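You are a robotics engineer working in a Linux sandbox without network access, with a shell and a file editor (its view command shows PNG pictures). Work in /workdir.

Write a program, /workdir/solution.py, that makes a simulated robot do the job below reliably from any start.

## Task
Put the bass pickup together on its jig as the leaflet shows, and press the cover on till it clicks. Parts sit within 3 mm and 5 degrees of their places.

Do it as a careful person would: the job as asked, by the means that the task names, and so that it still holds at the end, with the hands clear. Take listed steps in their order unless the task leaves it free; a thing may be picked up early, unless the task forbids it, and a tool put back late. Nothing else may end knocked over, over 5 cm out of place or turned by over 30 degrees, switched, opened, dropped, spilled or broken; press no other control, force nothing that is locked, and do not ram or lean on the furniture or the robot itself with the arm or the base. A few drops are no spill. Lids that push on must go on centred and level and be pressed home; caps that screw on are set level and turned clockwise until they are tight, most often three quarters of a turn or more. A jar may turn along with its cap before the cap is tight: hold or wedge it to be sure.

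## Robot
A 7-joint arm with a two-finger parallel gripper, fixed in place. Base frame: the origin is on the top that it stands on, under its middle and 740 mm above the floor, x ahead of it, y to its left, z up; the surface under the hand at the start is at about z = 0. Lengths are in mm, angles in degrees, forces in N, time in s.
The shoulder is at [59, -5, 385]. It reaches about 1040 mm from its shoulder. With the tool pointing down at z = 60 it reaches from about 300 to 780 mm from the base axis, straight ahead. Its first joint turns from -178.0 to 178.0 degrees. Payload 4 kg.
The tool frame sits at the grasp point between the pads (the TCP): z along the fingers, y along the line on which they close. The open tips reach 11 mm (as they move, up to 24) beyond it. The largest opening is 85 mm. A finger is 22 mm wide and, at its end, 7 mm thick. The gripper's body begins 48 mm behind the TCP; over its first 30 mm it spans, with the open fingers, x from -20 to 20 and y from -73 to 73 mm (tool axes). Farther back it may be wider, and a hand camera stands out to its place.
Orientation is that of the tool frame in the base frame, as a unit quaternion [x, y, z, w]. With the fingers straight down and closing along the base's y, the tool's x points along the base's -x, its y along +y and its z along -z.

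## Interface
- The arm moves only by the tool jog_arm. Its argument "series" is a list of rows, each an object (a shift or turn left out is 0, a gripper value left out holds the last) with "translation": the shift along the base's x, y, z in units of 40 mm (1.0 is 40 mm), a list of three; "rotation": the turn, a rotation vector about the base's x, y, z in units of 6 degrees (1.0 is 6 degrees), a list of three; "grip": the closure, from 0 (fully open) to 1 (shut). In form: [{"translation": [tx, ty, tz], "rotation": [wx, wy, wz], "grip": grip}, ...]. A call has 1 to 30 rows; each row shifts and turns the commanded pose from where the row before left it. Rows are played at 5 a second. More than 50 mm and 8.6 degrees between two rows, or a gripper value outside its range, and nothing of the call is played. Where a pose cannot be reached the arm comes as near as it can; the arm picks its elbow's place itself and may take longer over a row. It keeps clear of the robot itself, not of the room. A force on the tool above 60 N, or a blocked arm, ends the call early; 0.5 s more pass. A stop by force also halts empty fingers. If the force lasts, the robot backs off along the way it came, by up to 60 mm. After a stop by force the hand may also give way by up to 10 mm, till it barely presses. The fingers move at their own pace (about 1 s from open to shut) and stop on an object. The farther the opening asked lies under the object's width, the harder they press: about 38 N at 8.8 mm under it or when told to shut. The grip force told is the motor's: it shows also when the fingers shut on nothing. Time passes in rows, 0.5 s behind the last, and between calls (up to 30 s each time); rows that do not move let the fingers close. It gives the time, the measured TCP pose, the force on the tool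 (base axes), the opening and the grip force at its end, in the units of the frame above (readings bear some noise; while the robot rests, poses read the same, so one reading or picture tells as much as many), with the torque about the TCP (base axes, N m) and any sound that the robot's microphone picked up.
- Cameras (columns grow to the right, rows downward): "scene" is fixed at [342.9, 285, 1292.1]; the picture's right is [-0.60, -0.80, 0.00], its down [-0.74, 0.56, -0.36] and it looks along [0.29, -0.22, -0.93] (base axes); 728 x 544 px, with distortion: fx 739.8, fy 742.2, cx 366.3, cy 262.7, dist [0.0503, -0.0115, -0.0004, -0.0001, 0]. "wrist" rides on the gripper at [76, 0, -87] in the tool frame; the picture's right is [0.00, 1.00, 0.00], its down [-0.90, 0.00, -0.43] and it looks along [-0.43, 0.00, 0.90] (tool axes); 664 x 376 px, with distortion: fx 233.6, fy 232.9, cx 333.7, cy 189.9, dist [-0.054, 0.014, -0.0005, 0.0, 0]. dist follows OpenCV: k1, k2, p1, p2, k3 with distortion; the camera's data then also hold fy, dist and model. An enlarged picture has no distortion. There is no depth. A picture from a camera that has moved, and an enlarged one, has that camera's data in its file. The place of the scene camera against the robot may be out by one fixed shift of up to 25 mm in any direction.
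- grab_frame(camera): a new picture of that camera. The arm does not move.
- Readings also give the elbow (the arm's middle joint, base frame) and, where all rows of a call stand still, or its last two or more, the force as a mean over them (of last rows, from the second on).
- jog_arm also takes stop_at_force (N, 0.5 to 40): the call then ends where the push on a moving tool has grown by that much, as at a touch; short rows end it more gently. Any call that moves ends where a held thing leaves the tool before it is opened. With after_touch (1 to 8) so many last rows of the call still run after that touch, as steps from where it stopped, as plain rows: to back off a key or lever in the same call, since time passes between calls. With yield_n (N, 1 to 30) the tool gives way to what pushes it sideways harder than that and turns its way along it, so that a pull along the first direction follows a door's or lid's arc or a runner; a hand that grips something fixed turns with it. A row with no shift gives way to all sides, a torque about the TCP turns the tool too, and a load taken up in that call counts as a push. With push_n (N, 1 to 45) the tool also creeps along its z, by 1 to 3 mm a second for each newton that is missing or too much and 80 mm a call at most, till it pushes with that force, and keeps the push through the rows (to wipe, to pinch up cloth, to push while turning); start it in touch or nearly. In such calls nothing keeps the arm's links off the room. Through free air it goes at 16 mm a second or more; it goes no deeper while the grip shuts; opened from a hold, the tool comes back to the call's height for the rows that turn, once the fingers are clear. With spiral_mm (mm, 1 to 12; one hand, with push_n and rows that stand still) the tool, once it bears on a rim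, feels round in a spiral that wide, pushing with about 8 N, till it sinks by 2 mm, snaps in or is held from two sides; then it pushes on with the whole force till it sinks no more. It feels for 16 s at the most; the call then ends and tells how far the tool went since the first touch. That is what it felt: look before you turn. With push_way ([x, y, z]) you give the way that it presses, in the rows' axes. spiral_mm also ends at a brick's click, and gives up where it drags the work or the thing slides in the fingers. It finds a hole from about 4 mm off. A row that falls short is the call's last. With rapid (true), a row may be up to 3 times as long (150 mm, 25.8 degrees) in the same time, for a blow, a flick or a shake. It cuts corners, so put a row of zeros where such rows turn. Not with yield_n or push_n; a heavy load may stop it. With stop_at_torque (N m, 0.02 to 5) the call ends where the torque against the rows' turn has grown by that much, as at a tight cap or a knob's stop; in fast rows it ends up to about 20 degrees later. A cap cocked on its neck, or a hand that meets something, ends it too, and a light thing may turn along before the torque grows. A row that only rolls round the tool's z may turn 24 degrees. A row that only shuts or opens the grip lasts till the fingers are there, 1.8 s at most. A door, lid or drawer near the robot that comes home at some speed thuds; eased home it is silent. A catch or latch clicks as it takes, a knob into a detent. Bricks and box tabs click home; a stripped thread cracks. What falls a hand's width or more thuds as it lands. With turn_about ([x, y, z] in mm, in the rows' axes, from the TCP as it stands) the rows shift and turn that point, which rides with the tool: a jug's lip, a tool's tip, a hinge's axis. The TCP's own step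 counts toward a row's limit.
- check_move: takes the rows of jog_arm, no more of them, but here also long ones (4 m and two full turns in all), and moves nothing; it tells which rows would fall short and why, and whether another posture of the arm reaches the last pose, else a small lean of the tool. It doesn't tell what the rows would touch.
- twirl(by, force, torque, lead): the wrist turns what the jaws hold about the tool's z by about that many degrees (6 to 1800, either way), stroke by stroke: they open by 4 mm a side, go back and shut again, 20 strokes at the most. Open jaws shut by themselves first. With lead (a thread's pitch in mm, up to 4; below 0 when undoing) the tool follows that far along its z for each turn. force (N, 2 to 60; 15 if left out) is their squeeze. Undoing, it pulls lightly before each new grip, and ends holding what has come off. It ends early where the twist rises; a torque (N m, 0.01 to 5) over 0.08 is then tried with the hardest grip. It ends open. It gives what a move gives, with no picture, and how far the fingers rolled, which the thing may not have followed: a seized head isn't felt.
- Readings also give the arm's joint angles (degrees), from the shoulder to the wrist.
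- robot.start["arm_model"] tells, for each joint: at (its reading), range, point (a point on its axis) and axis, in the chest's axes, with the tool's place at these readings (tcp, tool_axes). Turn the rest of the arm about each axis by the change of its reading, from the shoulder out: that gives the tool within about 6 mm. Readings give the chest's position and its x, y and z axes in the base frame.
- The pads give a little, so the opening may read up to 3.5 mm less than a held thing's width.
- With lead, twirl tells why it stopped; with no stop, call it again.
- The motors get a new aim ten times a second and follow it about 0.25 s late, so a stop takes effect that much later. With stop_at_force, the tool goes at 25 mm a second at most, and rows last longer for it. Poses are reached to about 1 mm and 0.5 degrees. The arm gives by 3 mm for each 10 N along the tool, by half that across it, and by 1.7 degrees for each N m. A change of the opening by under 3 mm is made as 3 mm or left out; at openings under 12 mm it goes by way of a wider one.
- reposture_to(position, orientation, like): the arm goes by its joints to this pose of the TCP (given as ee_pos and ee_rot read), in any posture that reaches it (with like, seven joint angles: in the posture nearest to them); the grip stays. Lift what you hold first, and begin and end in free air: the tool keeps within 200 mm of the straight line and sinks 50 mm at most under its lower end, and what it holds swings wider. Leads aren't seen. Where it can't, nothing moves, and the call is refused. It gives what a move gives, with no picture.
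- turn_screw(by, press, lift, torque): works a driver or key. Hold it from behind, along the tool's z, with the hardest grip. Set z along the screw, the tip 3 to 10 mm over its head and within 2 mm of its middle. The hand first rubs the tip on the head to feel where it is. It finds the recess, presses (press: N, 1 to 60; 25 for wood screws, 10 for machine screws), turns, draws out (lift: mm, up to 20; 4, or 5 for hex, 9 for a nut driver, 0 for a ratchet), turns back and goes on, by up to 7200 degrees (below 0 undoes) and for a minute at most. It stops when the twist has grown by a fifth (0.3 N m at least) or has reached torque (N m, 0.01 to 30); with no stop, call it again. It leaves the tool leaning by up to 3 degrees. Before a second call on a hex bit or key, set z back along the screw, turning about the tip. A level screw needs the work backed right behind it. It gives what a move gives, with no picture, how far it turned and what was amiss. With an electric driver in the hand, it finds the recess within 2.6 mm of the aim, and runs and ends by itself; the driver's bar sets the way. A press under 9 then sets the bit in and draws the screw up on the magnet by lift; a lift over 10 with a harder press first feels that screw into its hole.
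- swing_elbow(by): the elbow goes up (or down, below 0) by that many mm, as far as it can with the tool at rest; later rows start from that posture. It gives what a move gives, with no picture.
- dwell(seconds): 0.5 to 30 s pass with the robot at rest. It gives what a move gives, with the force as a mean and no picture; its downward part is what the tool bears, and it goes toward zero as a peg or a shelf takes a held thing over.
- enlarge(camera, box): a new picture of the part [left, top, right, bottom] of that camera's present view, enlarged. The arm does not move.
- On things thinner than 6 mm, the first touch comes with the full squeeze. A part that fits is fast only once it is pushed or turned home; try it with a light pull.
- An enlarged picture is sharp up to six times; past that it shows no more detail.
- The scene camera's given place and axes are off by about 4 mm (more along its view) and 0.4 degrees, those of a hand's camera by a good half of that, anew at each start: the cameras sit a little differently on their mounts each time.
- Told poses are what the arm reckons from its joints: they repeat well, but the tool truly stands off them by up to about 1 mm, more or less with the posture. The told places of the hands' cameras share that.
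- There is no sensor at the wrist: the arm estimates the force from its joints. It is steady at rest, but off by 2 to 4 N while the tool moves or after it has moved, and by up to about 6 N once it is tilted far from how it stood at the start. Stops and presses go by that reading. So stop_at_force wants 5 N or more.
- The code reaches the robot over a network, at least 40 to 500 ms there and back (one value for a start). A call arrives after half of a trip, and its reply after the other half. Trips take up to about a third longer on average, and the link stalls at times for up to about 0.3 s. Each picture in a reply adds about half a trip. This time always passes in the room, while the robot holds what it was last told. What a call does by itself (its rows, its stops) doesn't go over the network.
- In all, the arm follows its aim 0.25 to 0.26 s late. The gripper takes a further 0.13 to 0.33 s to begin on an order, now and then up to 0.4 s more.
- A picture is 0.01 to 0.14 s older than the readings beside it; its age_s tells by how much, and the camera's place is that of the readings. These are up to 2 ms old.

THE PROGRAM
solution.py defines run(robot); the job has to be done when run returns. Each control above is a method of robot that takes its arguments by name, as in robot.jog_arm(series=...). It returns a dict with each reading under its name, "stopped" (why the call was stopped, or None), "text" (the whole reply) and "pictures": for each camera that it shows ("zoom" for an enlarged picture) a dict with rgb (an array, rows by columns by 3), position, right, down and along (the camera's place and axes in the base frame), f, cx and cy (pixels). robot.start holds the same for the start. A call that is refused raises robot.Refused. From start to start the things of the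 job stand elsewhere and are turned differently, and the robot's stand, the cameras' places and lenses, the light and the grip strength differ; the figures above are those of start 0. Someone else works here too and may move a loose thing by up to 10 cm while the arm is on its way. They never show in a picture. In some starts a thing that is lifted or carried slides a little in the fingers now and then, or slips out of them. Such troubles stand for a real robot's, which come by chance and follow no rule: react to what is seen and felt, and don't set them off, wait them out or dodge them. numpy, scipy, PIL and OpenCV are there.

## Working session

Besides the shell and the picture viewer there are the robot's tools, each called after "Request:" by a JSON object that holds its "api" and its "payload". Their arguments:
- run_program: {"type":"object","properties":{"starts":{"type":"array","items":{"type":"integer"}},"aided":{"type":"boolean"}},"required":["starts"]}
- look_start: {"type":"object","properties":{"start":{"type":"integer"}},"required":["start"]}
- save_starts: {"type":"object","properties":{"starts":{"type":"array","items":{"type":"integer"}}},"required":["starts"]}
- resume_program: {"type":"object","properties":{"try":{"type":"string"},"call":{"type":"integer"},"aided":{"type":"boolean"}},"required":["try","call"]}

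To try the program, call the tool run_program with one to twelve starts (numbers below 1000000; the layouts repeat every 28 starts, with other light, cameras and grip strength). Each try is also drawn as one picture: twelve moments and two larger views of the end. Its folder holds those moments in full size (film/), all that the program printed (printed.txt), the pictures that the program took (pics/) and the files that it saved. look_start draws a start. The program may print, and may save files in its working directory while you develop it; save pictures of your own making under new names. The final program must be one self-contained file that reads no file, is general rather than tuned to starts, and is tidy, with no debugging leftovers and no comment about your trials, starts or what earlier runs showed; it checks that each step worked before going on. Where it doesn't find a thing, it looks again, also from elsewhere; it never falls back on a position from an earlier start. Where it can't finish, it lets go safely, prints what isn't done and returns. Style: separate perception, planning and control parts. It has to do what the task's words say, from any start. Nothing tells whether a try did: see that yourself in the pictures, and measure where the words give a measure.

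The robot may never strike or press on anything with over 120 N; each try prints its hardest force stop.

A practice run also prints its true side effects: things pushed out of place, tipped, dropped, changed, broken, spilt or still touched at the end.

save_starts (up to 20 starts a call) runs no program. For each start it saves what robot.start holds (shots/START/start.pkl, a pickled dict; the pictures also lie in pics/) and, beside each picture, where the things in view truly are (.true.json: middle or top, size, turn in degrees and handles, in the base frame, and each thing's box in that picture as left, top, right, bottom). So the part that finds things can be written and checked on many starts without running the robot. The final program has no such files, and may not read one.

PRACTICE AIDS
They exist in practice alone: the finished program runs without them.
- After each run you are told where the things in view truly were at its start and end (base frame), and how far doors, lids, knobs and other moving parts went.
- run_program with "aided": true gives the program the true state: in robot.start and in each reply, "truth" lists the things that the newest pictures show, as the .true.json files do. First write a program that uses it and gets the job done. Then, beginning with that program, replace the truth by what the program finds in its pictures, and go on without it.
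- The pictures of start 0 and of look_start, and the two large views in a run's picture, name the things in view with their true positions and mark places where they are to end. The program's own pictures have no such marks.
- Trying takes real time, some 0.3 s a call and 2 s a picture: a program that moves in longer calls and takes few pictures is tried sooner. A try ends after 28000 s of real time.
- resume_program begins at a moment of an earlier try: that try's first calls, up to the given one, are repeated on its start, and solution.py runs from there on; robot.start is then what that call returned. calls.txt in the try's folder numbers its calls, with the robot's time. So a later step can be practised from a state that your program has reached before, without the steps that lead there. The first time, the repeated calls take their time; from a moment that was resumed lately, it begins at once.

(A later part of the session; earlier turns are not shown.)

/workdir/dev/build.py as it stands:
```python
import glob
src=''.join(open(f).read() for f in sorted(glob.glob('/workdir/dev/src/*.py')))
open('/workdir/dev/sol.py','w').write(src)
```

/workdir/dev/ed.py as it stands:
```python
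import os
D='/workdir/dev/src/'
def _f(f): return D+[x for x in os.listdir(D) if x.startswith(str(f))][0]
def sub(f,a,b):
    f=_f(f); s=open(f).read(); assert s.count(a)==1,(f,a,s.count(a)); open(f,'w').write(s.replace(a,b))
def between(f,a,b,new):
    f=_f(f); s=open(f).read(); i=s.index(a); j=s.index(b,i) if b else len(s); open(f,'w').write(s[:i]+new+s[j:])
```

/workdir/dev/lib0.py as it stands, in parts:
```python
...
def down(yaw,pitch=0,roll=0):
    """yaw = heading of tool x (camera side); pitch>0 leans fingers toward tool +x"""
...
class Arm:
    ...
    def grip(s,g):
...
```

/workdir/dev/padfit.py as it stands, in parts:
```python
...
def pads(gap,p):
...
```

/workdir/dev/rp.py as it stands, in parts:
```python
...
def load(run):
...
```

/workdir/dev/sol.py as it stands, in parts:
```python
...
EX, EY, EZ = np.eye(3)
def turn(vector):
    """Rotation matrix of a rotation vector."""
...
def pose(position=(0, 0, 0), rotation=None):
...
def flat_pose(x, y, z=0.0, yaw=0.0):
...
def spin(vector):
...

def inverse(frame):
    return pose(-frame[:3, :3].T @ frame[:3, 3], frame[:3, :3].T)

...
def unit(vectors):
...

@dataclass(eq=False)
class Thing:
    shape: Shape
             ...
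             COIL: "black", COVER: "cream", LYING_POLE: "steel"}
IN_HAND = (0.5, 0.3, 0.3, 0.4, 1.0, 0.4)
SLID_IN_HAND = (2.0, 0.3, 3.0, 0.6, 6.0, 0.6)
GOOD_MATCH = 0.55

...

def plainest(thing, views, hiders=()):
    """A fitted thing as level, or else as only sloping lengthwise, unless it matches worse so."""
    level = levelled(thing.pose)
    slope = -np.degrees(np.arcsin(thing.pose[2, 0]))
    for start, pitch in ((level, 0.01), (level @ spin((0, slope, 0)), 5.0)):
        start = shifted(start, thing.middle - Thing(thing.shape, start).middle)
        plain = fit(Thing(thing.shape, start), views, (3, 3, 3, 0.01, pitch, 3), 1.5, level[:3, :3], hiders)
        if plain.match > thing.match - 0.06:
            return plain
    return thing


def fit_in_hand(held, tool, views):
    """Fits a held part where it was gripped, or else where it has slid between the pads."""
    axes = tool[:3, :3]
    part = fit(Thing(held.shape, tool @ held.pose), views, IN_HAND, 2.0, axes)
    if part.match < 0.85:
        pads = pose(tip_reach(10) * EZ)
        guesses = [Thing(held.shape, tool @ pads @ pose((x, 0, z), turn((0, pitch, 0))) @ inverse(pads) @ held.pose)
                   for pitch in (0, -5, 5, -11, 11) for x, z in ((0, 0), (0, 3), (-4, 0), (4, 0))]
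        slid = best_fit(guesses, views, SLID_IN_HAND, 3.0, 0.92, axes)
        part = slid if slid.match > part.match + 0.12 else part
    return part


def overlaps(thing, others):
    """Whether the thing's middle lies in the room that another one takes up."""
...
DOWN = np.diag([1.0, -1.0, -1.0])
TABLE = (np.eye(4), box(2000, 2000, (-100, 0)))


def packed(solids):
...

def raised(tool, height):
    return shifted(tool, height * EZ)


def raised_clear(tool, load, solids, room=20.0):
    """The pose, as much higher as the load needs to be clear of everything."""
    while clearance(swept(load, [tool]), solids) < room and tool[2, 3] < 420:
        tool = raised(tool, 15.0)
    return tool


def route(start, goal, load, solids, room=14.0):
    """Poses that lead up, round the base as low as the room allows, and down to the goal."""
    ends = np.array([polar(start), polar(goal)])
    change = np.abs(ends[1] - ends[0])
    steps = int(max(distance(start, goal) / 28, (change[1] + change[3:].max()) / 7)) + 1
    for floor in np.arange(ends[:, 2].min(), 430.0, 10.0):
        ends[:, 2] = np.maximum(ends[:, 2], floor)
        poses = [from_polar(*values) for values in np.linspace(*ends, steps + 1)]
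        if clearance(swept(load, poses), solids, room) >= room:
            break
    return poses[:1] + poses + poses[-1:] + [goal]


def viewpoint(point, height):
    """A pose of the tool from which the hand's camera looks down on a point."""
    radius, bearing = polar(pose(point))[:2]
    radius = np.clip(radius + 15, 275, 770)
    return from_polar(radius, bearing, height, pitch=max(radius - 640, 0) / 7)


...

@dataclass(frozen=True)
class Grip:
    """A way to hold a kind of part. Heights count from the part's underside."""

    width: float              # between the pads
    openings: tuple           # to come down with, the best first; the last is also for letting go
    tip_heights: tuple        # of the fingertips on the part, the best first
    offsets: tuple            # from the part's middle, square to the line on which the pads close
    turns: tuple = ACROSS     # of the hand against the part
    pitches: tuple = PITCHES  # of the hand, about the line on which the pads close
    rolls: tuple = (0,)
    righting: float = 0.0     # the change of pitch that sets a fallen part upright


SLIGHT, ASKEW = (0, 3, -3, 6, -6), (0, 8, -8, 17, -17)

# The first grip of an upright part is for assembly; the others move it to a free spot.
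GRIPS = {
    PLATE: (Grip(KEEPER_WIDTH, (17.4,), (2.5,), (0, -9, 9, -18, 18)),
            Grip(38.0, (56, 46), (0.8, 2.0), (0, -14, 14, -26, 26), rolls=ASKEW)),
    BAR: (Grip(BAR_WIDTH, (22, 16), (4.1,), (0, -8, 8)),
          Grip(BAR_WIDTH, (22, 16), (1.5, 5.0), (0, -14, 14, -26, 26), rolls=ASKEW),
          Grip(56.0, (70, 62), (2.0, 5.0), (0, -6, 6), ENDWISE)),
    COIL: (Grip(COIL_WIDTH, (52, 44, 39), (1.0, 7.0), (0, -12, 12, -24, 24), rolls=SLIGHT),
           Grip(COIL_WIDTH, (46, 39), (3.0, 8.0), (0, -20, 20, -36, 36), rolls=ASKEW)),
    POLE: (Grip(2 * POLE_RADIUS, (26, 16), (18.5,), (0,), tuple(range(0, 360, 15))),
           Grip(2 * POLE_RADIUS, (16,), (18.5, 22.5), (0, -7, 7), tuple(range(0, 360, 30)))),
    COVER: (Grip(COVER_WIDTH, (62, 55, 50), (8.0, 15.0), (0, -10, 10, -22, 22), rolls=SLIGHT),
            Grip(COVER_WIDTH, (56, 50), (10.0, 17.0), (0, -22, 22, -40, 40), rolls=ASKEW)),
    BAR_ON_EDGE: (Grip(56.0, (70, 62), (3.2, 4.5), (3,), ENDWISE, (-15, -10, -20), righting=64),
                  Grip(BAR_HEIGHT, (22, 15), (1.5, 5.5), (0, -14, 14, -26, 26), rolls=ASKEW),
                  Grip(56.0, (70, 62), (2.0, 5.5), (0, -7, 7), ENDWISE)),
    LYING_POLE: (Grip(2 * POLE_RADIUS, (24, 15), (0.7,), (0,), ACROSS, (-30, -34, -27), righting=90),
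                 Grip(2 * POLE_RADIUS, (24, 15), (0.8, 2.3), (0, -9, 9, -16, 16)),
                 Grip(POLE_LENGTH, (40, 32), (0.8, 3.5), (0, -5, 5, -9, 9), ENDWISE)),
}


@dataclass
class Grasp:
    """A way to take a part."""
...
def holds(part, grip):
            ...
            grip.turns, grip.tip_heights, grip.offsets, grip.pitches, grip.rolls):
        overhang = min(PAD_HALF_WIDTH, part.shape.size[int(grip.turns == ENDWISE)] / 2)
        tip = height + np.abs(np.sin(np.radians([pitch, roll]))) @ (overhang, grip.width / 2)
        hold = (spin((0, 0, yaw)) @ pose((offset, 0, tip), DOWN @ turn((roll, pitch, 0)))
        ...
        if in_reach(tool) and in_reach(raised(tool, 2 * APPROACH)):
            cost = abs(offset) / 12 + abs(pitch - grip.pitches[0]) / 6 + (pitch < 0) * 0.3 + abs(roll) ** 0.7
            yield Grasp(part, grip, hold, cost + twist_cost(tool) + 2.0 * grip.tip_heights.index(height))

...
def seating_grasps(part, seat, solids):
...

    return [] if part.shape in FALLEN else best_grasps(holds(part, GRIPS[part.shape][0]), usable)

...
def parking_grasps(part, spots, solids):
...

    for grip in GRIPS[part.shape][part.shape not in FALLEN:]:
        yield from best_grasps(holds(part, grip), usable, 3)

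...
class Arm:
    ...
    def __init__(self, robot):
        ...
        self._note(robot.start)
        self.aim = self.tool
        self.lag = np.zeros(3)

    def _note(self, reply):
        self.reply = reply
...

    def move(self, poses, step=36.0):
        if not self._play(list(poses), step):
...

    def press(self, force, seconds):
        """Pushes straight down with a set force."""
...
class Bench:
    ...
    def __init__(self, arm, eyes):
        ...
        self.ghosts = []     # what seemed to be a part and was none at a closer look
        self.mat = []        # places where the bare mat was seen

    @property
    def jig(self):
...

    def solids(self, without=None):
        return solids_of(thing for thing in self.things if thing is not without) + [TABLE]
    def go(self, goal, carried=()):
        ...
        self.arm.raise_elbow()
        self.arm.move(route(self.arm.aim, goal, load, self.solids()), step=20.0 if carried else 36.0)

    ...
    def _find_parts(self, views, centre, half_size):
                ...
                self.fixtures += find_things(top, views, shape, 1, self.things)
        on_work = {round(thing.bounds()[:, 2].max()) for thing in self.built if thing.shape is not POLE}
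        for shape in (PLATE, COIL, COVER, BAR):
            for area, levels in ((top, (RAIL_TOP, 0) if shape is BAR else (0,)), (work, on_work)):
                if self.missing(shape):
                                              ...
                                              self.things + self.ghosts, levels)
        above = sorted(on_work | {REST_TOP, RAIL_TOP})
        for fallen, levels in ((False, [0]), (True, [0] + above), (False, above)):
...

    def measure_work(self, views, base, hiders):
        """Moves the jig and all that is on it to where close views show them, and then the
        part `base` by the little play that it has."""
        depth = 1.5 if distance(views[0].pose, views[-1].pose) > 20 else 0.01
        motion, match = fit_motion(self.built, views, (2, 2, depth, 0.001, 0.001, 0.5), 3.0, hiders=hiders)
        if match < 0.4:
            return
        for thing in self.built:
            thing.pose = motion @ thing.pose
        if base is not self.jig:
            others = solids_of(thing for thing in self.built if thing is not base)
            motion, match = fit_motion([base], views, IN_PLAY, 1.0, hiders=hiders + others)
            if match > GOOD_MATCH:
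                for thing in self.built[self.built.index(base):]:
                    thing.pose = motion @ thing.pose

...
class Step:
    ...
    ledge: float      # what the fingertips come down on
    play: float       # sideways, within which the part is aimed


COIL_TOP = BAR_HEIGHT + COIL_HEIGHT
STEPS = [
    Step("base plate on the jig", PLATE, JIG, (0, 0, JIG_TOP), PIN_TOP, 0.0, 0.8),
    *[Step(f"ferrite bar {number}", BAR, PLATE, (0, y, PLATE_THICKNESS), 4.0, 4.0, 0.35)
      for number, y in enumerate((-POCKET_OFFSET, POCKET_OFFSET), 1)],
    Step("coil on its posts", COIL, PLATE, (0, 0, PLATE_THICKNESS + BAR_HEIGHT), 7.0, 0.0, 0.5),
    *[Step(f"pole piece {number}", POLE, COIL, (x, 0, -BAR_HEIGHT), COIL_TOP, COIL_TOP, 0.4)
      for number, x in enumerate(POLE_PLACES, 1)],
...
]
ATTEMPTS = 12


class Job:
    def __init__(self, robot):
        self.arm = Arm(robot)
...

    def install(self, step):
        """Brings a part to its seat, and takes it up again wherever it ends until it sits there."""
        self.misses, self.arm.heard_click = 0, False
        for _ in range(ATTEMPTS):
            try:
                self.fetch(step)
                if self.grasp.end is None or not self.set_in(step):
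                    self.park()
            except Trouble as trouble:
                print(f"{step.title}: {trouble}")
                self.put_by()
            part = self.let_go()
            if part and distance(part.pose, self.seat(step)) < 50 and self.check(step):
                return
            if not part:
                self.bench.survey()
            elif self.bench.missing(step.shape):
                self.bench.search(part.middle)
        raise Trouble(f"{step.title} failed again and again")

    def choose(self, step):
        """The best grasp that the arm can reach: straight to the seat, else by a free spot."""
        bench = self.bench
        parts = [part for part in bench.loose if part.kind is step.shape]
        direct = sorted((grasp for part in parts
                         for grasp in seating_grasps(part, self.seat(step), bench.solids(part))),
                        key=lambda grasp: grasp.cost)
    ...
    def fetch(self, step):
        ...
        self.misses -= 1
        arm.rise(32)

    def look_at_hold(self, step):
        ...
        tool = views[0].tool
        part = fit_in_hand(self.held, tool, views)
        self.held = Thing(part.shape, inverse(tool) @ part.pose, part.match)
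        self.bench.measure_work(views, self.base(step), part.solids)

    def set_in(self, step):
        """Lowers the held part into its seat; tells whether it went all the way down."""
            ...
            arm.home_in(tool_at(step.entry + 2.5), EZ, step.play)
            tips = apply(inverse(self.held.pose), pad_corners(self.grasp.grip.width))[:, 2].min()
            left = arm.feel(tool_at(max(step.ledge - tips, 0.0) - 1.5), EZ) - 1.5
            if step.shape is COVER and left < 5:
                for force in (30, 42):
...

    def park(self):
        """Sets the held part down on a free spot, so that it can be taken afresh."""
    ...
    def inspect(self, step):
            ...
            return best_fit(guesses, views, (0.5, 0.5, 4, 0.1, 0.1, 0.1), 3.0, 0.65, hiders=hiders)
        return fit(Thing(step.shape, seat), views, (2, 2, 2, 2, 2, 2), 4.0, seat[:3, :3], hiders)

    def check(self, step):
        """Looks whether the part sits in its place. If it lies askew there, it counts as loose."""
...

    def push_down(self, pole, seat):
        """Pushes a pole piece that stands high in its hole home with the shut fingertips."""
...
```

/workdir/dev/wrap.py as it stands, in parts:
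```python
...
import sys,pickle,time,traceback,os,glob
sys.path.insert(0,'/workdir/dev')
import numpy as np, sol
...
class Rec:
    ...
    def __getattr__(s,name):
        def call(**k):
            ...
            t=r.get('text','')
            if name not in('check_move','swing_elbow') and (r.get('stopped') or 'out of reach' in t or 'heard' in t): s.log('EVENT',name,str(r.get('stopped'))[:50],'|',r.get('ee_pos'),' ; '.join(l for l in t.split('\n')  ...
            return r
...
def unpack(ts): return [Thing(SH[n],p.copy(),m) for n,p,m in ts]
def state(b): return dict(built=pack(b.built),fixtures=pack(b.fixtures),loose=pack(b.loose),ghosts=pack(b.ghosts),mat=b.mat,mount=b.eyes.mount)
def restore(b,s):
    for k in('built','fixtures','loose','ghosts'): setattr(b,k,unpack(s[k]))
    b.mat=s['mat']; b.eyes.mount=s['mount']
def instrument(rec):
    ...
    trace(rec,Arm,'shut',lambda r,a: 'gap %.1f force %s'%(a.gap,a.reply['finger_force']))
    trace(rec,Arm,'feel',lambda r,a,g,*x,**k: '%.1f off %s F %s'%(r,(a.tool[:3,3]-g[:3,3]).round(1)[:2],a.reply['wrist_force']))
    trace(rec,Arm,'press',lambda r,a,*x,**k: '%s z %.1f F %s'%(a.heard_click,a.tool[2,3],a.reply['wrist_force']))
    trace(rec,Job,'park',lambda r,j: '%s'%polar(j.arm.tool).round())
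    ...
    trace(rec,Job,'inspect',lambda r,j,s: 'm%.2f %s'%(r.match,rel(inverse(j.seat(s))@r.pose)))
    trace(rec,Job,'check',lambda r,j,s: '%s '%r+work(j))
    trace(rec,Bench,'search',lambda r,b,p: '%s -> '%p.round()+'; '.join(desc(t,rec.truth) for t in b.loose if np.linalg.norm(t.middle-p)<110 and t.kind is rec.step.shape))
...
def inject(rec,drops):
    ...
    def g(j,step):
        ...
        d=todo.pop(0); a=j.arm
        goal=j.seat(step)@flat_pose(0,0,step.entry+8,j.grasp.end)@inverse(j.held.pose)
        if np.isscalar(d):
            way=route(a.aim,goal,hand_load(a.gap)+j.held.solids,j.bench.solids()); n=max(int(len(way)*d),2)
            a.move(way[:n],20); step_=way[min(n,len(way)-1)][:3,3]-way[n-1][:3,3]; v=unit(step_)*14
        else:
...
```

```bash
cd /workdir && rm -rf dev/src_v2 && cp -r dev/src dev/src_v2 && cat > /tmp/e1.py <<'E'
import sys; sys.path.insert(0,'/workdir/dev')
from ed import sub, between
# --- perception
sub(35,'''IN_HAND = (0.5, 0.3, 0.3, 0.4, 1.0, 0.4)
SLID_IN_HAND = (2.0, 0.3, 3.0, 0.6, 6.0, 0.6)
''','''IN_HAND = (0.5, 0.01, 0.02, 0.02, 0.1, 0.03)
''')
between(35,'def plainest(','def overlaps(','''def plainest(thing, views, hiders=()):
    """A fitted thing as level, or else as only sloping lengthwise, unless it clearly is not."""
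    level = levelled(thing.pose)
    slope = -np.degrees(np.arcsin(thing.pose[2, 0]))
    for start, pitch in ((level, 0.01), (level @ spin((0, slope, 0)), 5.0)):
        start = Thing(thing.shape, shifted(start, thing.middle - Thing(thing.shape, start).middle))
        plain = fit(start, views, (3, 3, 3, 0.01, pitch, 3), 1.5, level[:3, :3], hiders)
        slight = np.abs(start.bounds() - thing.bounds()).max() < 1.0
        if plain.match > thing.match - (0.25 if slight else 0.06):
            return plain
    return thing


def fit_in_hand(part, tool, views, overlap):
    """Fits a held part where it was gripped, or else where it has slid down between the pads."""
    axes = tool[:3, :3]
    best = fit(part, views, IN_HAND, 2.0, axes)
    if best.match < 0.85 and overlap > 6.0:
        guesses = [Thing(part.shape, raised(part.pose, -slide)) for slide in np.arange(1.5, overlap - 1, 1.5)]
        slid = best_fit(guesses, views, (0.05, 0.01, 1.0, 0.02, 0.3, 0.03), 1.5, 0.95, axes)
        best = slid if slid.match > best.match + 0.1 else best
    return best


''')
sub(10,'''def inverse(frame):''','''def raised(frame, height):
    return shifted(frame, height * EZ)


def inverse(frame):''')
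sub(50,'''def raised(tool, height):
    return shifted(tool, height * EZ)


''','')
sub(50,'''TABLE = (np.eye(4), box(2000, 2000, (-100, 0)))
''','''TABLE = (np.eye(4), box(2000, 2000, (-100, 0)))
CLUTTER = (np.eye(4), box(2000, 2000, (-100, POLE_LENGTH)))   # where a loose thing may stand unseen
''')
between(50,'def raised_clear(','def viewpoint(','''def raised_clear(tool, load, solids, room=20.0):
    """The pose, as much higher as the load needs to be clear of everything."""
    while tool[2, 3] < 420:
        lack = room - clearance(swept(load, [tool]), solids, room)
        if lack <= 0:
            break
        tool = raised(tool, max(lack, 3.0))
    return tool


def route(start, goal, load, solids, room=14.0):
    """Poses that lead round the base to the goal in one arch, no higher than is needed."""
    ends = np.array([polar(start), polar(goal)])
    change = np.abs(ends[1] - ends[0])
    steps = int(max(distance(start, goal) / 14, (change[1] + change[3:].max()) / 3.5)) + 1
    stations = np.linspace(*ends, steps + 1)
    needs = np.array([raised_clear(from_polar(*station), load, solids + [CLUTTER], room)[2, 3]
                      for station in stations])
    lifts = np.pad(needs - stations[:, 2], 1)
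    lifts = np.max([lifts[:-2], lifts[1:-1], lifts[2:]], axis=0)
    stations[:, 2] += np.minimum(np.maximum.accumulate(lifts), np.maximum.accumulate(lifts[::-1])[::-1])
    poses = [from_polar(*station) for station in stations]
    return poses[:1] + poses + poses[-1:] + [goal]


''')
between(50,'@dataclass(frozen=True)\nclass Grip','@dataclass\nclass Grasp','''@dataclass(frozen=True)
class Grip:
    """A way to hold a kind of part. Heights count from the part's underside."""

    width: float              # between the pads
    openings: tuple           # to come down with, the best first; the last is also for letting go
    tip_heights: tuple        # of the fingertips on the part, the best first
    offsets: tuple            # from the part's middle along the tool's x, the best first
    turns: tuple = ACROSS     # of the hand against the part
    pitches: tuple = PITCHES  # of the hand, about the line on which the pads close
    rolls: tuple = (0,)
    righting: float = 0.0     # the change of pitch that sets a fallen part upright
    seats: bool = False       # whether it suits the assembly, or only takes the part to a free spot


SLIGHT, ASKEW = (0, 3, -3, 6, -6), (0, 8, -8, 17, -17)
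ALL_ROUND = tuple(range(0, 360, 15))

GRIPS = {
    PLATE: (Grip(KEEPER_WIDTH, (17.4,), (2.5,), (0, -9, 9, -18, 18), seats=True),
            Grip(38.0, (56, 46), (0.8, 2.0), (0, -14, 14, -26, 26), rolls=ASKEW)),
    BAR: (Grip(BAR_WIDTH, (22, 16), (2.4,), (-4, -10, 2), seats=True),
          Grip(BAR_WIDTH, (22, 16), (1.5, 4.6), (0, -14, 14, -26, 26), rolls=ASKEW),
          Grip(56.0, (70, 62), (2.0, 4.6), (0, -6, 6), ENDWISE)),
    COIL: (Grip(COIL_WIDTH, (52, 44, 39), (1.0, 7.0), (0, -12, 12, -24, 24), rolls=SLIGHT, seats=True),
           Grip(COIL_WIDTH, (46, 39), (3.0, 8.0), (0, -20, 20, -36, 36), rolls=ASKEW)),
    POLE: (Grip(2 * POLE_RADIUS, (26, 16), (14.0, 18.5), (0,), ALL_ROUND, seats=True),
           Grip(2 * POLE_RADIUS, (16,), (18.5, 22.3), (0, -7, 7), ALL_ROUND[::2])),
    COVER: (Grip(COVER_WIDTH, (62, 55, 50), (8.0, 15.0), (0, -10, 10, -22, 22), rolls=SLIGHT, seats=True),
            Grip(COVER_WIDTH, (56, 50), (10.0, 17.0), (0, -22, 22, -40, 40), rolls=ASKEW)),
    BAR_ON_EDGE: (Grip(56.0, (70, 62), (3.2, 4.5), (3,), ENDWISE, (-15, -10, -20), righting=64),
                  Grip(BAR_HEIGHT, (22, 15), (1.5, 5.5), (0, -14, 14, -26, 26), rolls=ASKEW),
                  Grip(56.0, (70, 62), (2.0, 5.5), (0, -7, 7), ENDWISE)),
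    LYING_POLE: (Grip(2 * POLE_RADIUS, (24, 15), (0.7,), (0,), ACROSS, (-30, -34, -27), righting=90),
                 Grip(2 * POLE_RADIUS, (24, 15), (0.8, 2.3), (0, -9, 9, -16, 16)),
                 Grip(POLE_LENGTH, (40, 32), (0.8, 3.5), (0, -5, 5, -9, 9), ENDWISE)),
}


''')
sub(50,'''        overhang = min(PAD_HALF_WIDTH, part.shape.size[int(grip.turns == ENDWISE)] / 2)
''','''        overhang = min(PAD_HALF_WIDTH - 3, part.shape.size[int(grip.turns == ENDWISE)] / 2)
''')
sub(50,'''            cost = abs(offset) / 12 + abs(pitch - grip.pitches[0]) / 6 + (pitch < 0) * 0.3 + abs(roll) ** 0.7
            yield Grasp(part, grip, hold, cost + twist_cost(tool) + 2.0 * grip.tip_heights.index(height))''',
'''            cost = abs(offset - grip.offsets[0]) / 12 + abs(pitch - grip.pitches[0]) / 6 + (pitch < 0) * 0.3
            cost += abs(roll) ** 0.7 + twist_cost(tool) + 2.0 * grip.tip_heights.index(height)
            yield Grasp(part, grip, hold, cost)''')
sub(50,'''    return [] if part.shape in FALLEN else best_grasps(holds(part, GRIPS[part.shape][0]), usable)''',
'''    return best_grasps((grasp for grip in GRIPS[part.shape] if grip.seats for grasp in holds(part, grip)), usable)''')
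sub(50,'''    for grip in GRIPS[part.shape][part.shape not in FALLEN:]:
        yield from best_grasps(holds(part, grip), usable, 3)''','''    for grip in GRIPS[part.shape]:
        if not grip.seats:
            yield from best_grasps(holds(part, grip), usable, 3)''')
# --- control
sub(60,'''        self.aim = self.tool
        self.lag = np.zeros(3)

''','''        self.aim = self.tool

''')
between(60,'    def move(self','    def press(','''    def move(self, poses, step=36.0, **options):
        if not self._play(list(poses), step, **options):
            raise Trouble(f"the arm was stopped on its way ({self.reply['stopped'] or 'reach'})")

    def home_in(self, goal, up, play):
        """Comes down to a pose in stages, and takes out the error that each stage shows.

        The motors pass over very small changes, so each correction rides on a longer move.
        """
        lag = np.zeros(3)
        for gains in ((1.0, 0.5), (0.4, 0.4), (0.3, 0.3)):
            self.move([shifted(goal, 7.0 * up - lag) @ spin((0, 0, 1.6))], stop_at_force=15.0)
            for height, gain in zip((3.5, 0.0), gains):
                self.move([shifted(goal, height * up - lag)], stop_at_force=15.0)
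                error = self.tool[:3, 3] - goal[:3, 3] - height * up
                lag += gain * error
            if np.linalg.norm(np.cross(error, up)) < play:
                break
        self.aim = self.aim

    def feel(self, goal, up):
        """Goes slowly down to the goal's level, or till a touch; gives what is left."""
        def left():
            return float((self.tool[:3, 3] - goal[:3, 3]) @ up)

        self._play([shifted(self.aim, -left() * up)], 3.0, stop_at_force=8.0)
        return left()

    def wipe(self, start, shift):
        """Slides over what the tool rests on, with a light push; tells whether the tool sank."""
        self.move([shifted(start, shift - 1.3 * EZ)], step=1.5)
        self.aim = self.tool
        return self.tool[2, 3] < start[2, 3] - 0.7

''')
sub(60,"                break\n        self.aim = self.aim\n","                return\n")
# --- bench
sub(70,'''        self.mat = []        # places where the bare mat was seen
''','''        self.mat = []        # places where the bare mat was seen
        self.soundings = 0   # how often the height of the work has been measured
''')
sub(70,'''        self.arm.move(route(self.arm.aim, goal, load, self.solids()), step=20.0 if carried else 36.0)''',
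'''        way = route(self.arm.aim, goal, load, self.solids(), 9.0 if carried else 14.0)
        self.arm.move(way, 15.0 if carried else 36.0)''')
between(70,'    def measure_work(','        if base is not self.jig:','''    def measure_work(self, views, base, hiders):
        """Moves the jig and all that is on it to where close views show them, and then the
        part `base` by the little play that it has."""
        if distance(views[0].pose, views[-1].pose) > 20:
            motion, match = fit_motion(self.built, views, (2, 2, 1.5, 0.001, 0.001, 0.5), 3.0, hiders=hiders)
            if match > 0.4:
                self.soundings += 1
                for thing in self.built:
                    thing.pose = raised(thing.pose, motion[2, 3] / self.soundings)
        motion, match = fit_motion(self.built, views, (2, 2, 0.005, 0.001, 0.001, 0.5), 3.0, hiders=hiders)
        if match < 0.4:
            return
        for thing in self.built:
            thing.pose = motion @ thing.pose
''')
sub(70,'''    def solids(self, without=None):''','''    def on_work(self, part):
        x, y, z = apply(inverse(self.jig.pose), part.middle)
        return abs(x) < 75 and abs(y) < 32 and z > JIG_TOP

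    def solids(self, without=None):''')
sub(70,"        on_work = {round(","        tops = {round(")
sub(70,"(work, on_work)):","(work, tops)):")
sub(70,"sorted(on_work | {","sorted(tops | {")
# --- job
sub(80,'''    play: float       # sideways, within which the part is aimed
''','''    play: float       # sideways, within which the part is aimed
    lean: float = 0   # if it goes in with one end first, and then up to the stop at that end

    def entering(self, lead):
        """The part's pose against its seat as it goes in; `lead` is 1 or -1, for the first end."""
        if not self.lean:
            return np.eye(4)
        end = lead * self.shape.size[0] / 2 * EX
        return pose(end - lead * SHORT_OF_STOP * EX, turn((0, lead * self.lean, 0))) @ pose(-end)
''')
sub(80,"COIL_TOP = BAR_HEIGHT + COIL_HEIGHT\n","COIL_TOP = BAR_HEIGHT + COIL_HEIGHT\nSHORT_OF_STOP = 1.6\n")
sub(80,"4.0, 4.0, 0.35)","4.0, 4.0, 0.35, 5.0)")
between(80,'    def install(','    def choose(','''    def install(self, step):
        """Brings a part to its seat, and takes it up again wherever it ends until it sits there."""
        self.misses, self.arm.heard_click = 0, False
        for _ in range(ATTEMPTS):
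            felt_home = False
            try:
                self.fetch(step)
                felt_home = self.grasp.end is not None and self.set_in(step)
                if not felt_home:
                    self.park()
            except Trouble as trouble:
                print(f"{step.title}: {trouble}")
                self.put_by()
            part = self.let_go()
            if part and distance(part.pose, self.seat(step)) < 50 and self.check(step, felt_home):
                return
            if not part:
                self.bench.survey()
            elif self.bench.missing(step.shape):
                self.bench.search(part.middle)
        raise Trouble(f"{step.title} failed again and again")

''')
sub(80,'''        parts = [part for part in bench.loose if part.kind is step.shape]
''','''        parts = [part for part in bench.loose if part.kind is step.shape]
        parts = [part for part in parts if bench.on_work(part)] or parts
''')
sub(80,"        arm.rise(32)\n","        arm.rise(10)\n")
sub(80,'''        part = fit_in_hand(self.held, tool, views)
''','''        tips = apply(inverse(self.held.pose), pad_corners(self.grasp.grip.width))[:, 2].min()
        part = fit_in_hand(Thing(step.shape, tool @ self.held.pose), tool, views, step.shape.size[2] - tips)
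''')
between(80,'    def set_in(','    def park(','''    def tool_over(self, step, height):
        """The tool's pose that holds the part at a height over its seat, ready to go in."""
        entering = step.entering(np.sign(self.held.pose[0, 0]))
        return self.seat(step) @ flat_pose(0, 0, height, self.grasp.end) @ entering @ inverse(self.held.pose)

    def set_in(self, step):
        """Lowers the held part into its seat; tells whether it went all the way down."""
        arm = self.arm
        for _ in range(3):
            self.bench.go(self.tool_over(step, step.entry + 10), self.held.solids)
            self.look_at_hold(step)
            arm.home_in(self.tool_over(step, step.entry + 2.5), EZ, step.play)
            if self.lower(step) and self.finish(step):
                return True
            arm.rise(self.tool_over(step, step.entry + 10)[2, 3] - arm.tool[2, 3])
        return False

    def lower(self, step):
        """Goes down by touch, and feels for the opening if the part stays on a rim."""
        arm, seat = self.arm, self.seat(step)
        tips = apply(inverse(seat) @ self.tool_over(step, 0), pad_corners(self.grasp.grip.width))
        goal = self.tool_over(step, max(step.ledge - tips[:, 2].min(), 0.0) - OVERSHOOT)
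        near_enough = OVERSHOOT + (5.0 if step.shape in (POLE, COVER) else 1.5)
        if arm.feel(goal, EZ) < near_enough:
            return True
        start = arm.tool
        strokes = [seat[:3, 1] * side for side in (2.5, -2.5)]
        return any(arm.wipe(start, stroke) for stroke in strokes) and arm.feel(goal, EZ) < near_enough

    def finish(self, step):
        """Slides a bar up to its stop, or presses the cover on till it clicks."""
        arm = self.arm
        if step.lean:
            arm.wipe(arm.tool, (SHORT_OF_STOP + 2.5) * unit(arm.tool[:3, 0] * (1, 1, 0)))
        if step.shape is not COVER:
            return True
        for force in (30, 42):
            if not arm.heard_click:
                arm.press(force, 3)
        return arm.heard_click

''')
sub(80,"SHORT_OF_STOP = 1.6\n","SHORT_OF_STOP = 1.6\nOVERSHOOT = 1.5\n")
between(80,'    def check(','    def push_down(','''    def check(self, step, felt_home):
        """Looks whether the part sits in its place. If it lies askew there, it counts as loose."""
        least_match, most_height = (0.45, 2.3) if felt_home else (0.7, 1.2)
        for _ in range(2):
            part, seat = self.inspect(step), self.seat(step)
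            off = np.abs(part.bounds() - Thing(step.shape, seat).bounds()).max(0)
            in_line = part.match > least_match and np.hypot(*off[:2]) < (2.5 if felt_home else 1.2)
            if step.shape is not POLE or not in_line or off[2] < 1.5:
                break
            self.push_down(part, seat)
        seated = in_line and off[2] < most_height and (step.shape is not COVER or self.arm.heard_click)
        if seated:
            self.bench.built.append(Thing(step.shape, levelled(part.pose, seat[2, 3])))
        elif part.match > 0.8:
            self.bench.loose.append(part)
        return seated

''')
E
python3 /tmp/e1.py && python3 dev/build.py && python3 - <<'E'
s=open('/workdir/dev/wrap.py').read()
s=s.replace("trace(rec,Job,'check',lambda r,j,s: ","trace(rec,Job,'check',lambda r,j,s,f: ")
s=s.replace("    trace(rec,Arm,'press'","    trace(rec,Arm,'wipe',lambda r,a,st,sh: '%s want %s went %s F %s'%(r,sh.round(1),(a.tool[:3,3]-st[:3,3]).round(1),a.reply['wrist_force']))\n    trace(rec,Arm,'press'")
s=s.replace("mount=b.eyes.mount)","mount=b.eyes.mount,n=b.soundings)").replace("b.eyes.mount=s['mount']","b.eyes.mount=s['mount']; b.soundings=s.get('n',1)")
s=s.replace("goal=j.seat(step)@flat_pose(0,0,step.entry+8,j.grasp.end)@inverse(j.held.pose)","goal=j.tool_over(step,step.entry+10)").replace("j.bench.solids()); n=max(int(len(way)*d),2)","j.bench.solids(),9.0); n=max(int(len(way)*d),2)").replace("a.move(way[:n],20)","a.move(way[:n],15)").replace("v=unit(step_)*14","v=unit(step_)*12")
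open('/workdir/dev/wrap.py','w').write(s)
E
cat > dev/exp_bar.py <<'E'
import sys; sys.path.insert(0,'/workdir/dev')
from wrap import *
def main(robot,run,call,offs):
    rec=Rec(robot); instrument(rec); j=Job(rec); a=j.arm; b=j.bench
    s=pickle.load(open(f'/workdir/runs/{run}/states.pkl','rb'))[call]; restore(b,s); np.save('mount.npy',s['mount'])
    try:
      for step,os_ in zip(STEPS[1:3],offs):
        j.fetch(step)
        for dx,dy in os_:
            b.go(j.tool_over(step,step.entry+10),j.held.solids); j.look_at_hold(step); rec.log('TRY',dx,dy)
            a.home_in(shifted(j.tool_over(step,step.entry+2.5),j.seat(step)[:3,:3]@(dx,dy,0)),EZ,step.play)
            ok=j.lower(step)
            end=lambda: apply(inverse(j.seat(step))@a.tool@j.held.pose,[(28*np.sign(j.held.pose[0,0]),0,0)])[0].round(1)
            rec.log('LOWER',ok,end())
            if ok: j.finish(step); rec.log('FIN',end())
            if (dx,dy)!=os_[-1]: a.rise(14)
        j.let_go(); j.check(step,True)
    except Exception: rec.log(traceback.format_exc()[-900:])
    rec.save()
E
cat > solution.py <<'E'
import sys; sys.path.insert(0,'/workdir/dev')
import exp_bar
def run(robot): exp_bar.main(robot,'018_start2',64,[[(0,0),(0,1.0),(0,-1.0),(0,1.5),(0,-1.5),(.8,0)],[(0,1.2),(0,-1.2),(0,2),(0,-2),(0,.7),(0,-.7),(-.8,0)]])
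E
```

```text
(no output)
```

Request:
{"api": "resume_program", "payload": {"try": "018_start2", "call": 64, "aided": true}}

```text
start 2: the program ran to its end; ended at 417 s after 221 calls; force stops 0; side effects: none; picture: runs/023_start2/film.png
truly, at the start (base frame, mm): pickup base plate middle [688.0, 2.0, 9.0], turned 128.0 degrees; ferrite bar middle [835.0, 26.0, 18.0], turned -174.0 degrees; ferrite bar middle [831.0, 66.0, 18.0], turned -174.0 degrees; pole piece middle [393.0, 28.0, 13.0], turned -28.0 degrees; pole piece middle [556.0, 66.0, 13.0], turned -69.0 degrees; pole piece middle [509.0, -192.0, 13.0], turned -126.0 degrees; pole piece middle [421.0, -208.0, 13.0], turned 153.0 degrees; wound coil middle [584.0, -36.0, 7.0], turned 167.0 degrees; pickup cover middle [383.0, -119.0, 12.0], turned 170.0 degrees; leaflet middle [684.0, -345.0, 133.0], turned -174.0 degrees; drilled block middle [482.0, 58.0, 7.0], turned 173.0 degrees
truly, at the end (base frame, mm): pickup base plate middle [646.0, -140.0, 29.0], turned 180.0 degrees; ferrite bar middle [650.0, -152.0, 27.0], turned -180.0 degrees; ferrite bar middle [646.0, -127.0, 26.0], turned 180.0 degrees; pole piece middle [393.0, 28.0, 13.0], turned -28.0 degrees; pole piece middle [556.0, 66.0, 13.0], turned -69.0 degrees; pole piece middle [509.0, -192.0, 13.0], turned -126.0 degrees; pole piece middle [421.0, -208.0, 13.0], turned 153.0 degrees; wound coil middle [584.0, -36.0, 7.0], turned 167.0 degrees; pickup cover middle [383.0, -119.0, 12.0], turned 170.0 degrees; leaflet middle [684.0, -345.0, 133.0], turned -174.0 degrees; parts rest middle [837.0, 11.0, 8.0], turned -174.0 degrees; drilled block middle [482.0, 58.0, 7.0], turned 173.0 degrees
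```

```bash
cd /workdir && grep -v "EVENT jog_arm stopped in row .: the force on the tool changed" runs/023_start2/log.txt | cut -c5-140
```

```text
   0 choose ferrite bar grip 0 end 0 cost 3.2 open 22 polar [767.   2.  42.   4.  -0.  10.]
 126 look_again ferrite bar [834.6  25.1  13.7] y6 t0.0 m0.96 | e[-0.4 -0.9 -0.3] y-0 t0 [14.0, 22.0] mv 0.5
 139 feel -0.1 off [ 0.1 -0.2] F [0.1, -0.3, 2.1]
 142 shut gap 9.9 force 31.6
 149 look_at_hold m0.82 d[0. 0. 0.] r[-0.  0.  0.] | exy [-1.1  1.1] foot 35.8 vs [36.0, 49.0] t5
 149 TRY 0 0
 159 feel 1.4 off [0.4 0.2] F [1.0, -1.1, 2.5]
 159 LOWER True [26.9  0.  -0. ]
 160 wipe False want [ 4.1 -0.   0. ] went [1.7 0.2 0.1] F [-5.5, -1.1, 4.5]
 160 FIN [28.4  0.2 -0.1]
 164 look_at_hold m0.92 d[-0.  0.  0.] r[-0.  0.  0.] | exy [-1.   1.1] foot 34.9 vs [35.0, 47.0] t5
 164 TRY 0 1.0
 170 feel 4.5 off [0.6 0.7] F [-0.1, -0.3, 0.2]
 172 wipe False want [ 0.   2.5 -0. ] went [ 0.9  2.4 -0.3] F [-0.9, 0.0, 2.1]
 173 wipe True want [-0.  -2.5  0. ] went [-0.5 -2.4 -1.4] F [-0.7, -1.4, 0.6]
 175 feel 2.8 off [ 1.7 -1.7] F [-1.5, -0.6, 3.8]
 175 LOWER True [28.4 -1.8  1.6]
 176 wipe False want [4.1 0.  0. ] went [ 3.8 -0.3 -0.1] F [-1.3, -1.1, 6.8]
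 176 FIN [32.3 -2.1  1.6]
 180 look_at_hold m0.53 d[-0.  0.  0.] r[-0.  0.  0.] | exy [-1.3  0.9] foot 35.8 vs [37.0, 48.0] t3
 180 TRY 0 -1.0
 190 feel 3.1 off [ 1.2 -1.3] F [-0.8, -0.6, 4.6]
 191 wipe False want [ 0.   2.5 -0. ] went [ 0.1  0.4 -0.2] F [-0.6, -2.3, 5.6]
 193 wipe False want [-0.  -2.5  0. ] went [ 0.4  0.2 -0.7] F [-1.8, -0.6, 6.4]
 193 LOWER False [28.2 -1.   1.1]
 196 look_at_hold m0.60 d[-0.1  0.  -0. ] r[-0.  0.  0.] | exy [-1.1  0.3] foot 36.1 vs [38.0, 49.0] t3
 196 TRY 0 1.5
 206 feel 3.4 off [1.  1.8] F [0.2, -0.5, 5.9]
 208 wipe False want [ 0.   2.5 -0. ] went [ 0.   0.2 -0.4] F [-1.8, -2.2, 8.9]
 209 wipe True want [-0.  -2.5  0. ] went [ 0.  0. -1.] F [-1.1, -0.3, 8.4]
 210 feel 1.9 off [1.  1.6] F [-3.4, 0.6, 10.5]
 210 LOWER True [27.6  1.8  0.6]
 212 wipe False want [4.1 0.  0. ] went [ 4.  -1.  -0.1] F [-3.8, 0.0, 9.5]
 212 FIN [31.6  0.8  0.4]
 215 look_at_hold m0.67 d[-0.2 -0.  -0. ] r[ 0.  0. -0.] | exy [-2.1  0.2] foot 35.4 vs [39.0, 48.0] t2
 215 TRY 0 -1.5
 229 feel 1.1 off [ 0.9 -2. ] F [0.2, -0.3, 2.2]
 229 LOWER True [27.4 -2.  -0.2]
 231 wipe False want [ 4.1 -0.   0. ] went [ 3.9 -0.1  0.2] F [-1.9, -0.2, 3.7]
 231 FIN [31.2 -2.1 -0.1]
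 234 look_at_hold m0.73 d[-0.  0. -0.] r[ 0.  0. -0.] | exy [-1.6  0.5] foot 34.1 vs [37.0, 46.0] t2
 234 TRY 0.8 0
 240 feel 0.6 off [0.5 0.2] F [-0.4, -1.1, 0.2]
 240 LOWER True [27.   0.5 -0.8]
 242 wipe False want [4.1 0.  0. ] went [ 4.7 -0.1 -0.4] F [-1.8, -1.5, 3.8]
 242 FIN [31.8  0.6 -1.1]
 259 inspect m0.67 [4.12 0.27 1.83] r[-0.2  1.2 -0.5]
 259 check False pla[20, 37] bar[22, 32]
 259 choose ferrite bar grip 0 end 0 cost 4.1 open 22 polar [770.   5.  40.   2.   1.  14.]
 272 look_again ferrite bar [830.5  65.   13.7] y6 t0.0 m0.96 | e[-0.5 -1.  -0.3] y-0 t0 [14.0, 22.0] mv 2.3
 282 feel 0.4 off [ 0.5 -0.1] F [0.3, -1.5, 0.4]
 285 shut gap 9.9 force 31.5
 292 look_at_hold m0.75 d[-0.1  0.   0. ] r[-0.  0.  0.] | exy [-0.9  1. ] foot 36.5 vs [37.0, 50.0] t5
 292 TRY 0 1.2
 306 feel 3.2 off [1.1 1.1] F [-0.6, -0.3, 6.2]
 307 wipe True want [-0.   2.5 -0. ] went [ 0.3  0.6 -1.3] F [-0.6, -2.1, 4.8]
 308 feel 0.9 off [1.1 1.9] F [-1.5, -1.3, 7.0]
 308 LOWER True [27.9  2.  -0.2]
 310 wipe False want [ 4.1 -0.   0. ] went [ 3.6  0.9 -0.1] F [-3.0, -0.8, 6.6]
 310 FIN [31.5  2.9 -0.3]
 313 look_at_hold m0.72 d[-0.1 -0.  -0. ] r[-0.  0.  0.] | exy [-1.8 -0. ] foot 36.5 vs [39.0, 49.0] t1
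 313 TRY 0 -1.2
 319 feel 2.1 off [ 0.4 -1.5] F [0.1, -0.6, 3.2]
 319 LOWER True [26.9 -1.6  0.7]
 321 wipe False want [4.1 0.  0. ] went [ 3.7 -0.3  0.1] F [-3.3, -2.4, 5.7]
 321 FIN [30.5 -1.9  0.7]
 324 look_at_hold m0.51 d[-0.  0. -0.] r[-0.  0.  0.] | exy [-1.1  0.5] foot 35.0 vs [38.0, 47.0] t1
 324 TRY 0 2
 338 feel 0.9 off [1.2 2. ] F [-1.1, 0.7, 2.3]
 338 LOWER True [27.7  2.  -0.5]
 340 wipe False want [ 4.1 -0.   0. ] went [ 3.9 -0.2  0. ] F [-2.4, -1.4, 4.8]
 340 FIN [31.6  1.8 -0.5]
 343 look_at_hold m0.74 d[-0. -0. -0.] r[-0.  0.  0.] | exy [-1.5  0.7] foot 36.4 vs [40.0, 48.0] t0
 343 TRY 0 -2
 350 feel 1.9 off [ 0.8 -2.2] F [0.0, -1.2, 4.0]
 350 LOWER True [27.2 -2.2  0.4]
 351 wipe False want [4.1 0.  0. ] went [ 3.6 -0.3  0. ] F [-2.1, -0.1, 6.2]
 351 FIN [30.9 -2.5  0.5]
 355 look_at_hold m0.73 d[-0. -0. -0.] r[-0.  0. -0.] | exy [-1.8  0.2] foot 36.1 vs [40.0, 48.0] t0
 355 TRY 0 0.7
 368 feel 1.0 off [-0.2  0.7] F [0.4, -0.9, 0.8]
 368 LOWER True [26.3  0.9 -0.4]
 370 wipe False want [4.1 0.  0. ] went [ 4.8  0.  -0.2] F [-2.3, -1.0, 3.6]
 370 FIN [31.   0.9 -0.7]
 373 look_at_hold m0.70 d[ 0. -0. -0.] r[-0.  0.  0.] | exy [-1.2  0.2] foot 35.0 vs [38.0, 47.0] t0
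 373 TRY 0 -0.7
 380 feel 1.7 off [ 0.3 -1. ] F [0.4, -0.8, 2.4]
 380 LOWER True [26.7 -0.9  0.3]
 381 wipe False want [4.1 0.  0. ] went [ 3.6 -0.3  0.3] F [-1.3, -0.3, 5.1]
 381 FIN [30.3 -1.2  0.5]
 385 look_at_hold m0.43 d[-0.  0. -0.] r[-0.  0.  0.] | exy [-1.8  0.6] foot 36.2 vs [40.0, 48.0] t0
 385 TRY -0.8 0
 398 feel 0.0 off [-1.1  0. ] F [1.1, -0.9, 0.6]
 398 LOWER True [25.3  0.2 -1.5]
 400 wipe False want [ 4.1 -0.   0. ] went [ 2.7  0.1 -0.6] F [-3.6, -1.1, 1.6]
 400 FIN [27.9  0.3 -2.2]
 417 inspect m0.84 [1.43 0.5  0.53] r[-0.2  2.5  0.3]
 417 check True pla[20, 37] bar[22, 32] bar[22, 30]
```

```bash
cd /workdir && cat > /tmp/e2.py <<'E'
import sys; sys.path.insert(0,'/workdir/dev')
from ed import sub, between
between(80,"    lean: float = 0 ","COIL_TOP = ","\n\n")
sub(80,"4.0, 4.0, 0.35, 5.0)","4.0, 4.0, 0.5)")
sub(80,"SHORT_OF_STOP = 1.6\nOVERSHOOT = 1.5\n","")
sub(80,"ATTEMPTS = 12\n","""ATTEMPTS = 12
OVERSHOOT = 2.0                          # by which a move goes on past the touch that it seeks
OFF_KEEPER, OFF_STOP = 1.8, 2.2          # a bar's distances from them as it comes down
AIMS = ((0, 0), (0.7, 0), (-0.7, 0), (0, 0.7), (0, -0.7))
""")
between(80,'    def tool_over(','    def park(','''    def tool_over(self, step, height):
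        """The tool's pose that holds the part at a height over its seat."""
        return self.seat(step) @ flat_pose(0, 0, height, self.grasp.end) @ inverse(self.held.pose)

    def set_in(self, step):
        """Lowers the held part into its seat; tells whether it went all the way down."""
        arm = self.arm
        for x, y in AIMS:
            self.bench.go(self.tool_over(step, step.entry + 10), self.held.solids)
            self.look_at_hold(step)
            tool = shifted(self.tool_over(step, step.entry + 2.5), self.seat(step)[:3, :3] @ (x, y, 0))
            if {BAR: self.put_bar, COVER: self.put_cover}.get(step.shape, self.put_part)(step, tool):
                return True
            arm.rise(self.tool_over(step, step.entry + 10)[2, 3] - arm.tool[2, 3])
        return False

    def lower(self, step):
        """Goes down till the part or the fingertips touch; gives how far that is from the end."""
        tips = apply(inverse(self.held.pose), pad_corners(self.grasp.grip.width))[:, 2].min()
        return self.arm.feel(self.tool_over(step, max(step.ledge - tips, 0.0) - OVERSHOOT), EZ) - OVERSHOOT

    def put_part(self, step, tool):
        self.arm.home_in(tool, EZ, step.play)
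        return self.lower(step) < (4.0 if step.shape in (POLE, COVER) else 1.5)

    def put_bar(self, step, tool):
        """Sets a bar on the pocket's outer rim and wipes it inward till it drops in along the
        keeper; then dips its front end to the floor and slides it up to the stop there."""
        arm, seat = self.arm, self.seat(step)
        outward = np.sign(step.place[1]) * seat[:3, 1]
        forward = np.sign(tool[:3, 0] @ seat[:3, 0]) * seat[:3, 0]
        arm.home_in(shifted(tool, (OFF_KEEPER - 0.6) * outward - (OFF_STOP - 0.6) * forward), EZ, step.play)
        if self.lower(step) > 4.5:
            return False
        arm.wipe(-(OFF_KEEPER + OVERSHOOT) * outward, 2.5)
        if self.lower(step) > 1.3:
            return False
        tips = apply(arm.tool, tip_reach(BAR_WIDTH) * EZ)
        arm.move([pose(tips, turn(4.5 * np.cross(EZ, forward))) @ shifted(arm.tool, -tips)])
        arm.wipe((OFF_STOP + OVERSHOOT) * forward, 0.8)
        return True

    def put_cover(self, step, tool):
        if not self.put_part(step, tool):
            return False
        for force in (30, 42):
            if not self.arm.heard_click:
                self.arm.press(force, 3)
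        return self.arm.heard_click

''')
between(60,'    def wipe(','    def press(','''    def wipe(self, shift, depth):
        """Slides over what the tool rests on, aiming a little under it, and then lets up."""
        start = pose(self.tool[:3, 3], self.aim[:3, :3])
        self.move([raised(start, -depth), shifted(start, shift - depth * EZ)], step=1.5)
        self.aim = pose(self.tool[:3, 3], self.aim[:3, :3])

''')
sub(50,"(2.4,), (-4, -10, 2)","(2.8,), (-4, -10, 2)")
sub(80,'''        return fit(Thing(step.shape, seat), views, (2, 2, 2, 2, 2, 2), 4.0, seat[:3, :3], hiders)''',
'''        part = fit(Thing(step.shape, seat), views, (2, 2, 2, 2, 2, 2), 4.0, seat[:3, :3], hiders)
        level = fit(Thing(step.shape, seat), views, (2, 2, 0.2, 0.01, 0.01, 2), 2.0, seat[:3, :3], hiders)
        return level if level.match > part.match - 0.08 else part''')
E
python3 /tmp/e2.py && python3 dev/build.py && python3 - <<'E'
s=open('/workdir/dev/wrap.py').read()
import re
a=s.index("    trace(rec,Arm,'wipe'"); b=s.index("    trace(rec,Arm,'press'")
s=s[:a]+"    trace(rec,Arm,'wipe',lambda r,a,sh,d: 'want %s went %s F %s'%(sh.round(1),(a.tool[:3,3]-rec.p0).round(1),a.reply['wrist_force']),lambda a,*x: setattr(rec,'p0',a.tool[:3,3].copy()))\n    trace(rec,Job,'lower',lambda r,j,s: '%.1f at %s'%(r,rel(inverse(j.seat(s))@j.arm.tool@j.held.pose@spin((0,0,-j.grasp.end)))))\n"+s[b:]
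s=s.replace("trace(rec,Arm,'feel',lambda r,a,g,*x,**k: '%.1f off","trace(rec,Arm,'feel',lambda r,a,g,*x,**k: None if any(f.name=='lower' for f in traceback.extract_stack()) else '%.1f off")
s=s.replace("if name not in('check_move','swing_elbow') and (","if name not in('check_move','swing_elbow') and not ('changed by' in (r.get('stopped') or '') and k.get('stop_at_force')==8 and 'heard' not in t) and (")
open('/workdir/dev/wrap.py','w').write(s)
s=open('/workdir/dev/exp_bar.py').read()
a=s.index("            a.home_in("); b=s.index("            if (dx,dy)!=")
s=s[:a]+"            ok=j.put_bar(step,shifted(j.tool_over(step,step.entry+2.5),j.seat(step)[:3,:3]@(dx,dy,0)))\n            rec.log('PUT',ok,apply(inverse(j.seat(step))@a.tool@j.held.pose,[(28*np.sign(j.held.pose[0,0]),0,0)])[0].round(1))\n"+s[b:]
open('/workdir/dev/exp_bar.py','w').write(s)
E
cat > solution.py <<'E'
import sys; sys.path.insert(0,'/workdir/dev')
import exp_bar
def run(robot): exp_bar.main(robot,'018_start2',64,[[(0,0),(0,1.0),(-.8,-.8)],[(0,0),(0,-1.0),(.8,.8)]])
E
```

```text
(no output)
```

Request:
{"api": "resume_program", "payload": {"try": "018_start2", "call": 64, "aided": true}}

```text
start 2: the program ran to its end; ended at 322 s after 140 calls; force stops 0; side effects: none; picture: runs/024_start2/film.png
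truly, at the start (base frame, mm): pickup base plate middle [688.0, 2.0, 9.0], turned 128.0 degrees; ferrite bar middle [835.0, 26.0, 18.0], turned -174.0 degrees; ferrite bar middle [831.0, 66.0, 18.0], turned -174.0 degrees; pole piece middle [393.0, 28.0, 13.0], turned -28.0 degrees; pole piece middle [556.0, 66.0, 13.0], turned -69.0 degrees; pole piece middle [509.0, -192.0, 13.0], turned -126.0 degrees; pole piece middle [421.0, -208.0, 13.0], turned 153.0 degrees; wound coil middle [584.0, -36.0, 7.0], turned 167.0 degrees; pickup cover middle [383.0, -119.0, 12.0], turned 170.0 degrees; leaflet middle [684.0, -345.0, 133.0], turned -174.0 degrees; drilled block middle [482.0, 58.0, 7.0], turned 173.0 degrees
truly, at the end (base frame, mm): pickup base plate middle [645.0, -140.0, 29.0], turned -180.0 degrees; ferrite bar middle [646.0, -152.0, 26.0], turned 180.0 degrees; ferrite bar middle [645.0, -129.0, 26.0], turned 179.0 degrees; pole piece middle [393.0, 28.0, 13.0], turned -28.0 degrees; pole piece middle [556.0, 66.0, 13.0], turned -69.0 degrees; pole piece middle [509.0, -192.0, 13.0], turned -126.0 degrees; pole piece middle [421.0, -208.0, 13.0], turned 153.0 degrees; wound coil middle [584.0, -36.0, 7.0], turned 167.0 degrees; pickup cover middle [383.0, -119.0, 12.0], turned 170.0 degrees; leaflet middle [684.0, -345.0, 133.0], turned -174.0 degrees; parts rest middle [837.0, 11.0, 8.0], turned -174.0 degrees; drilled block middle [482.0, 58.0, 7.0], turned 173.0 degrees
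```

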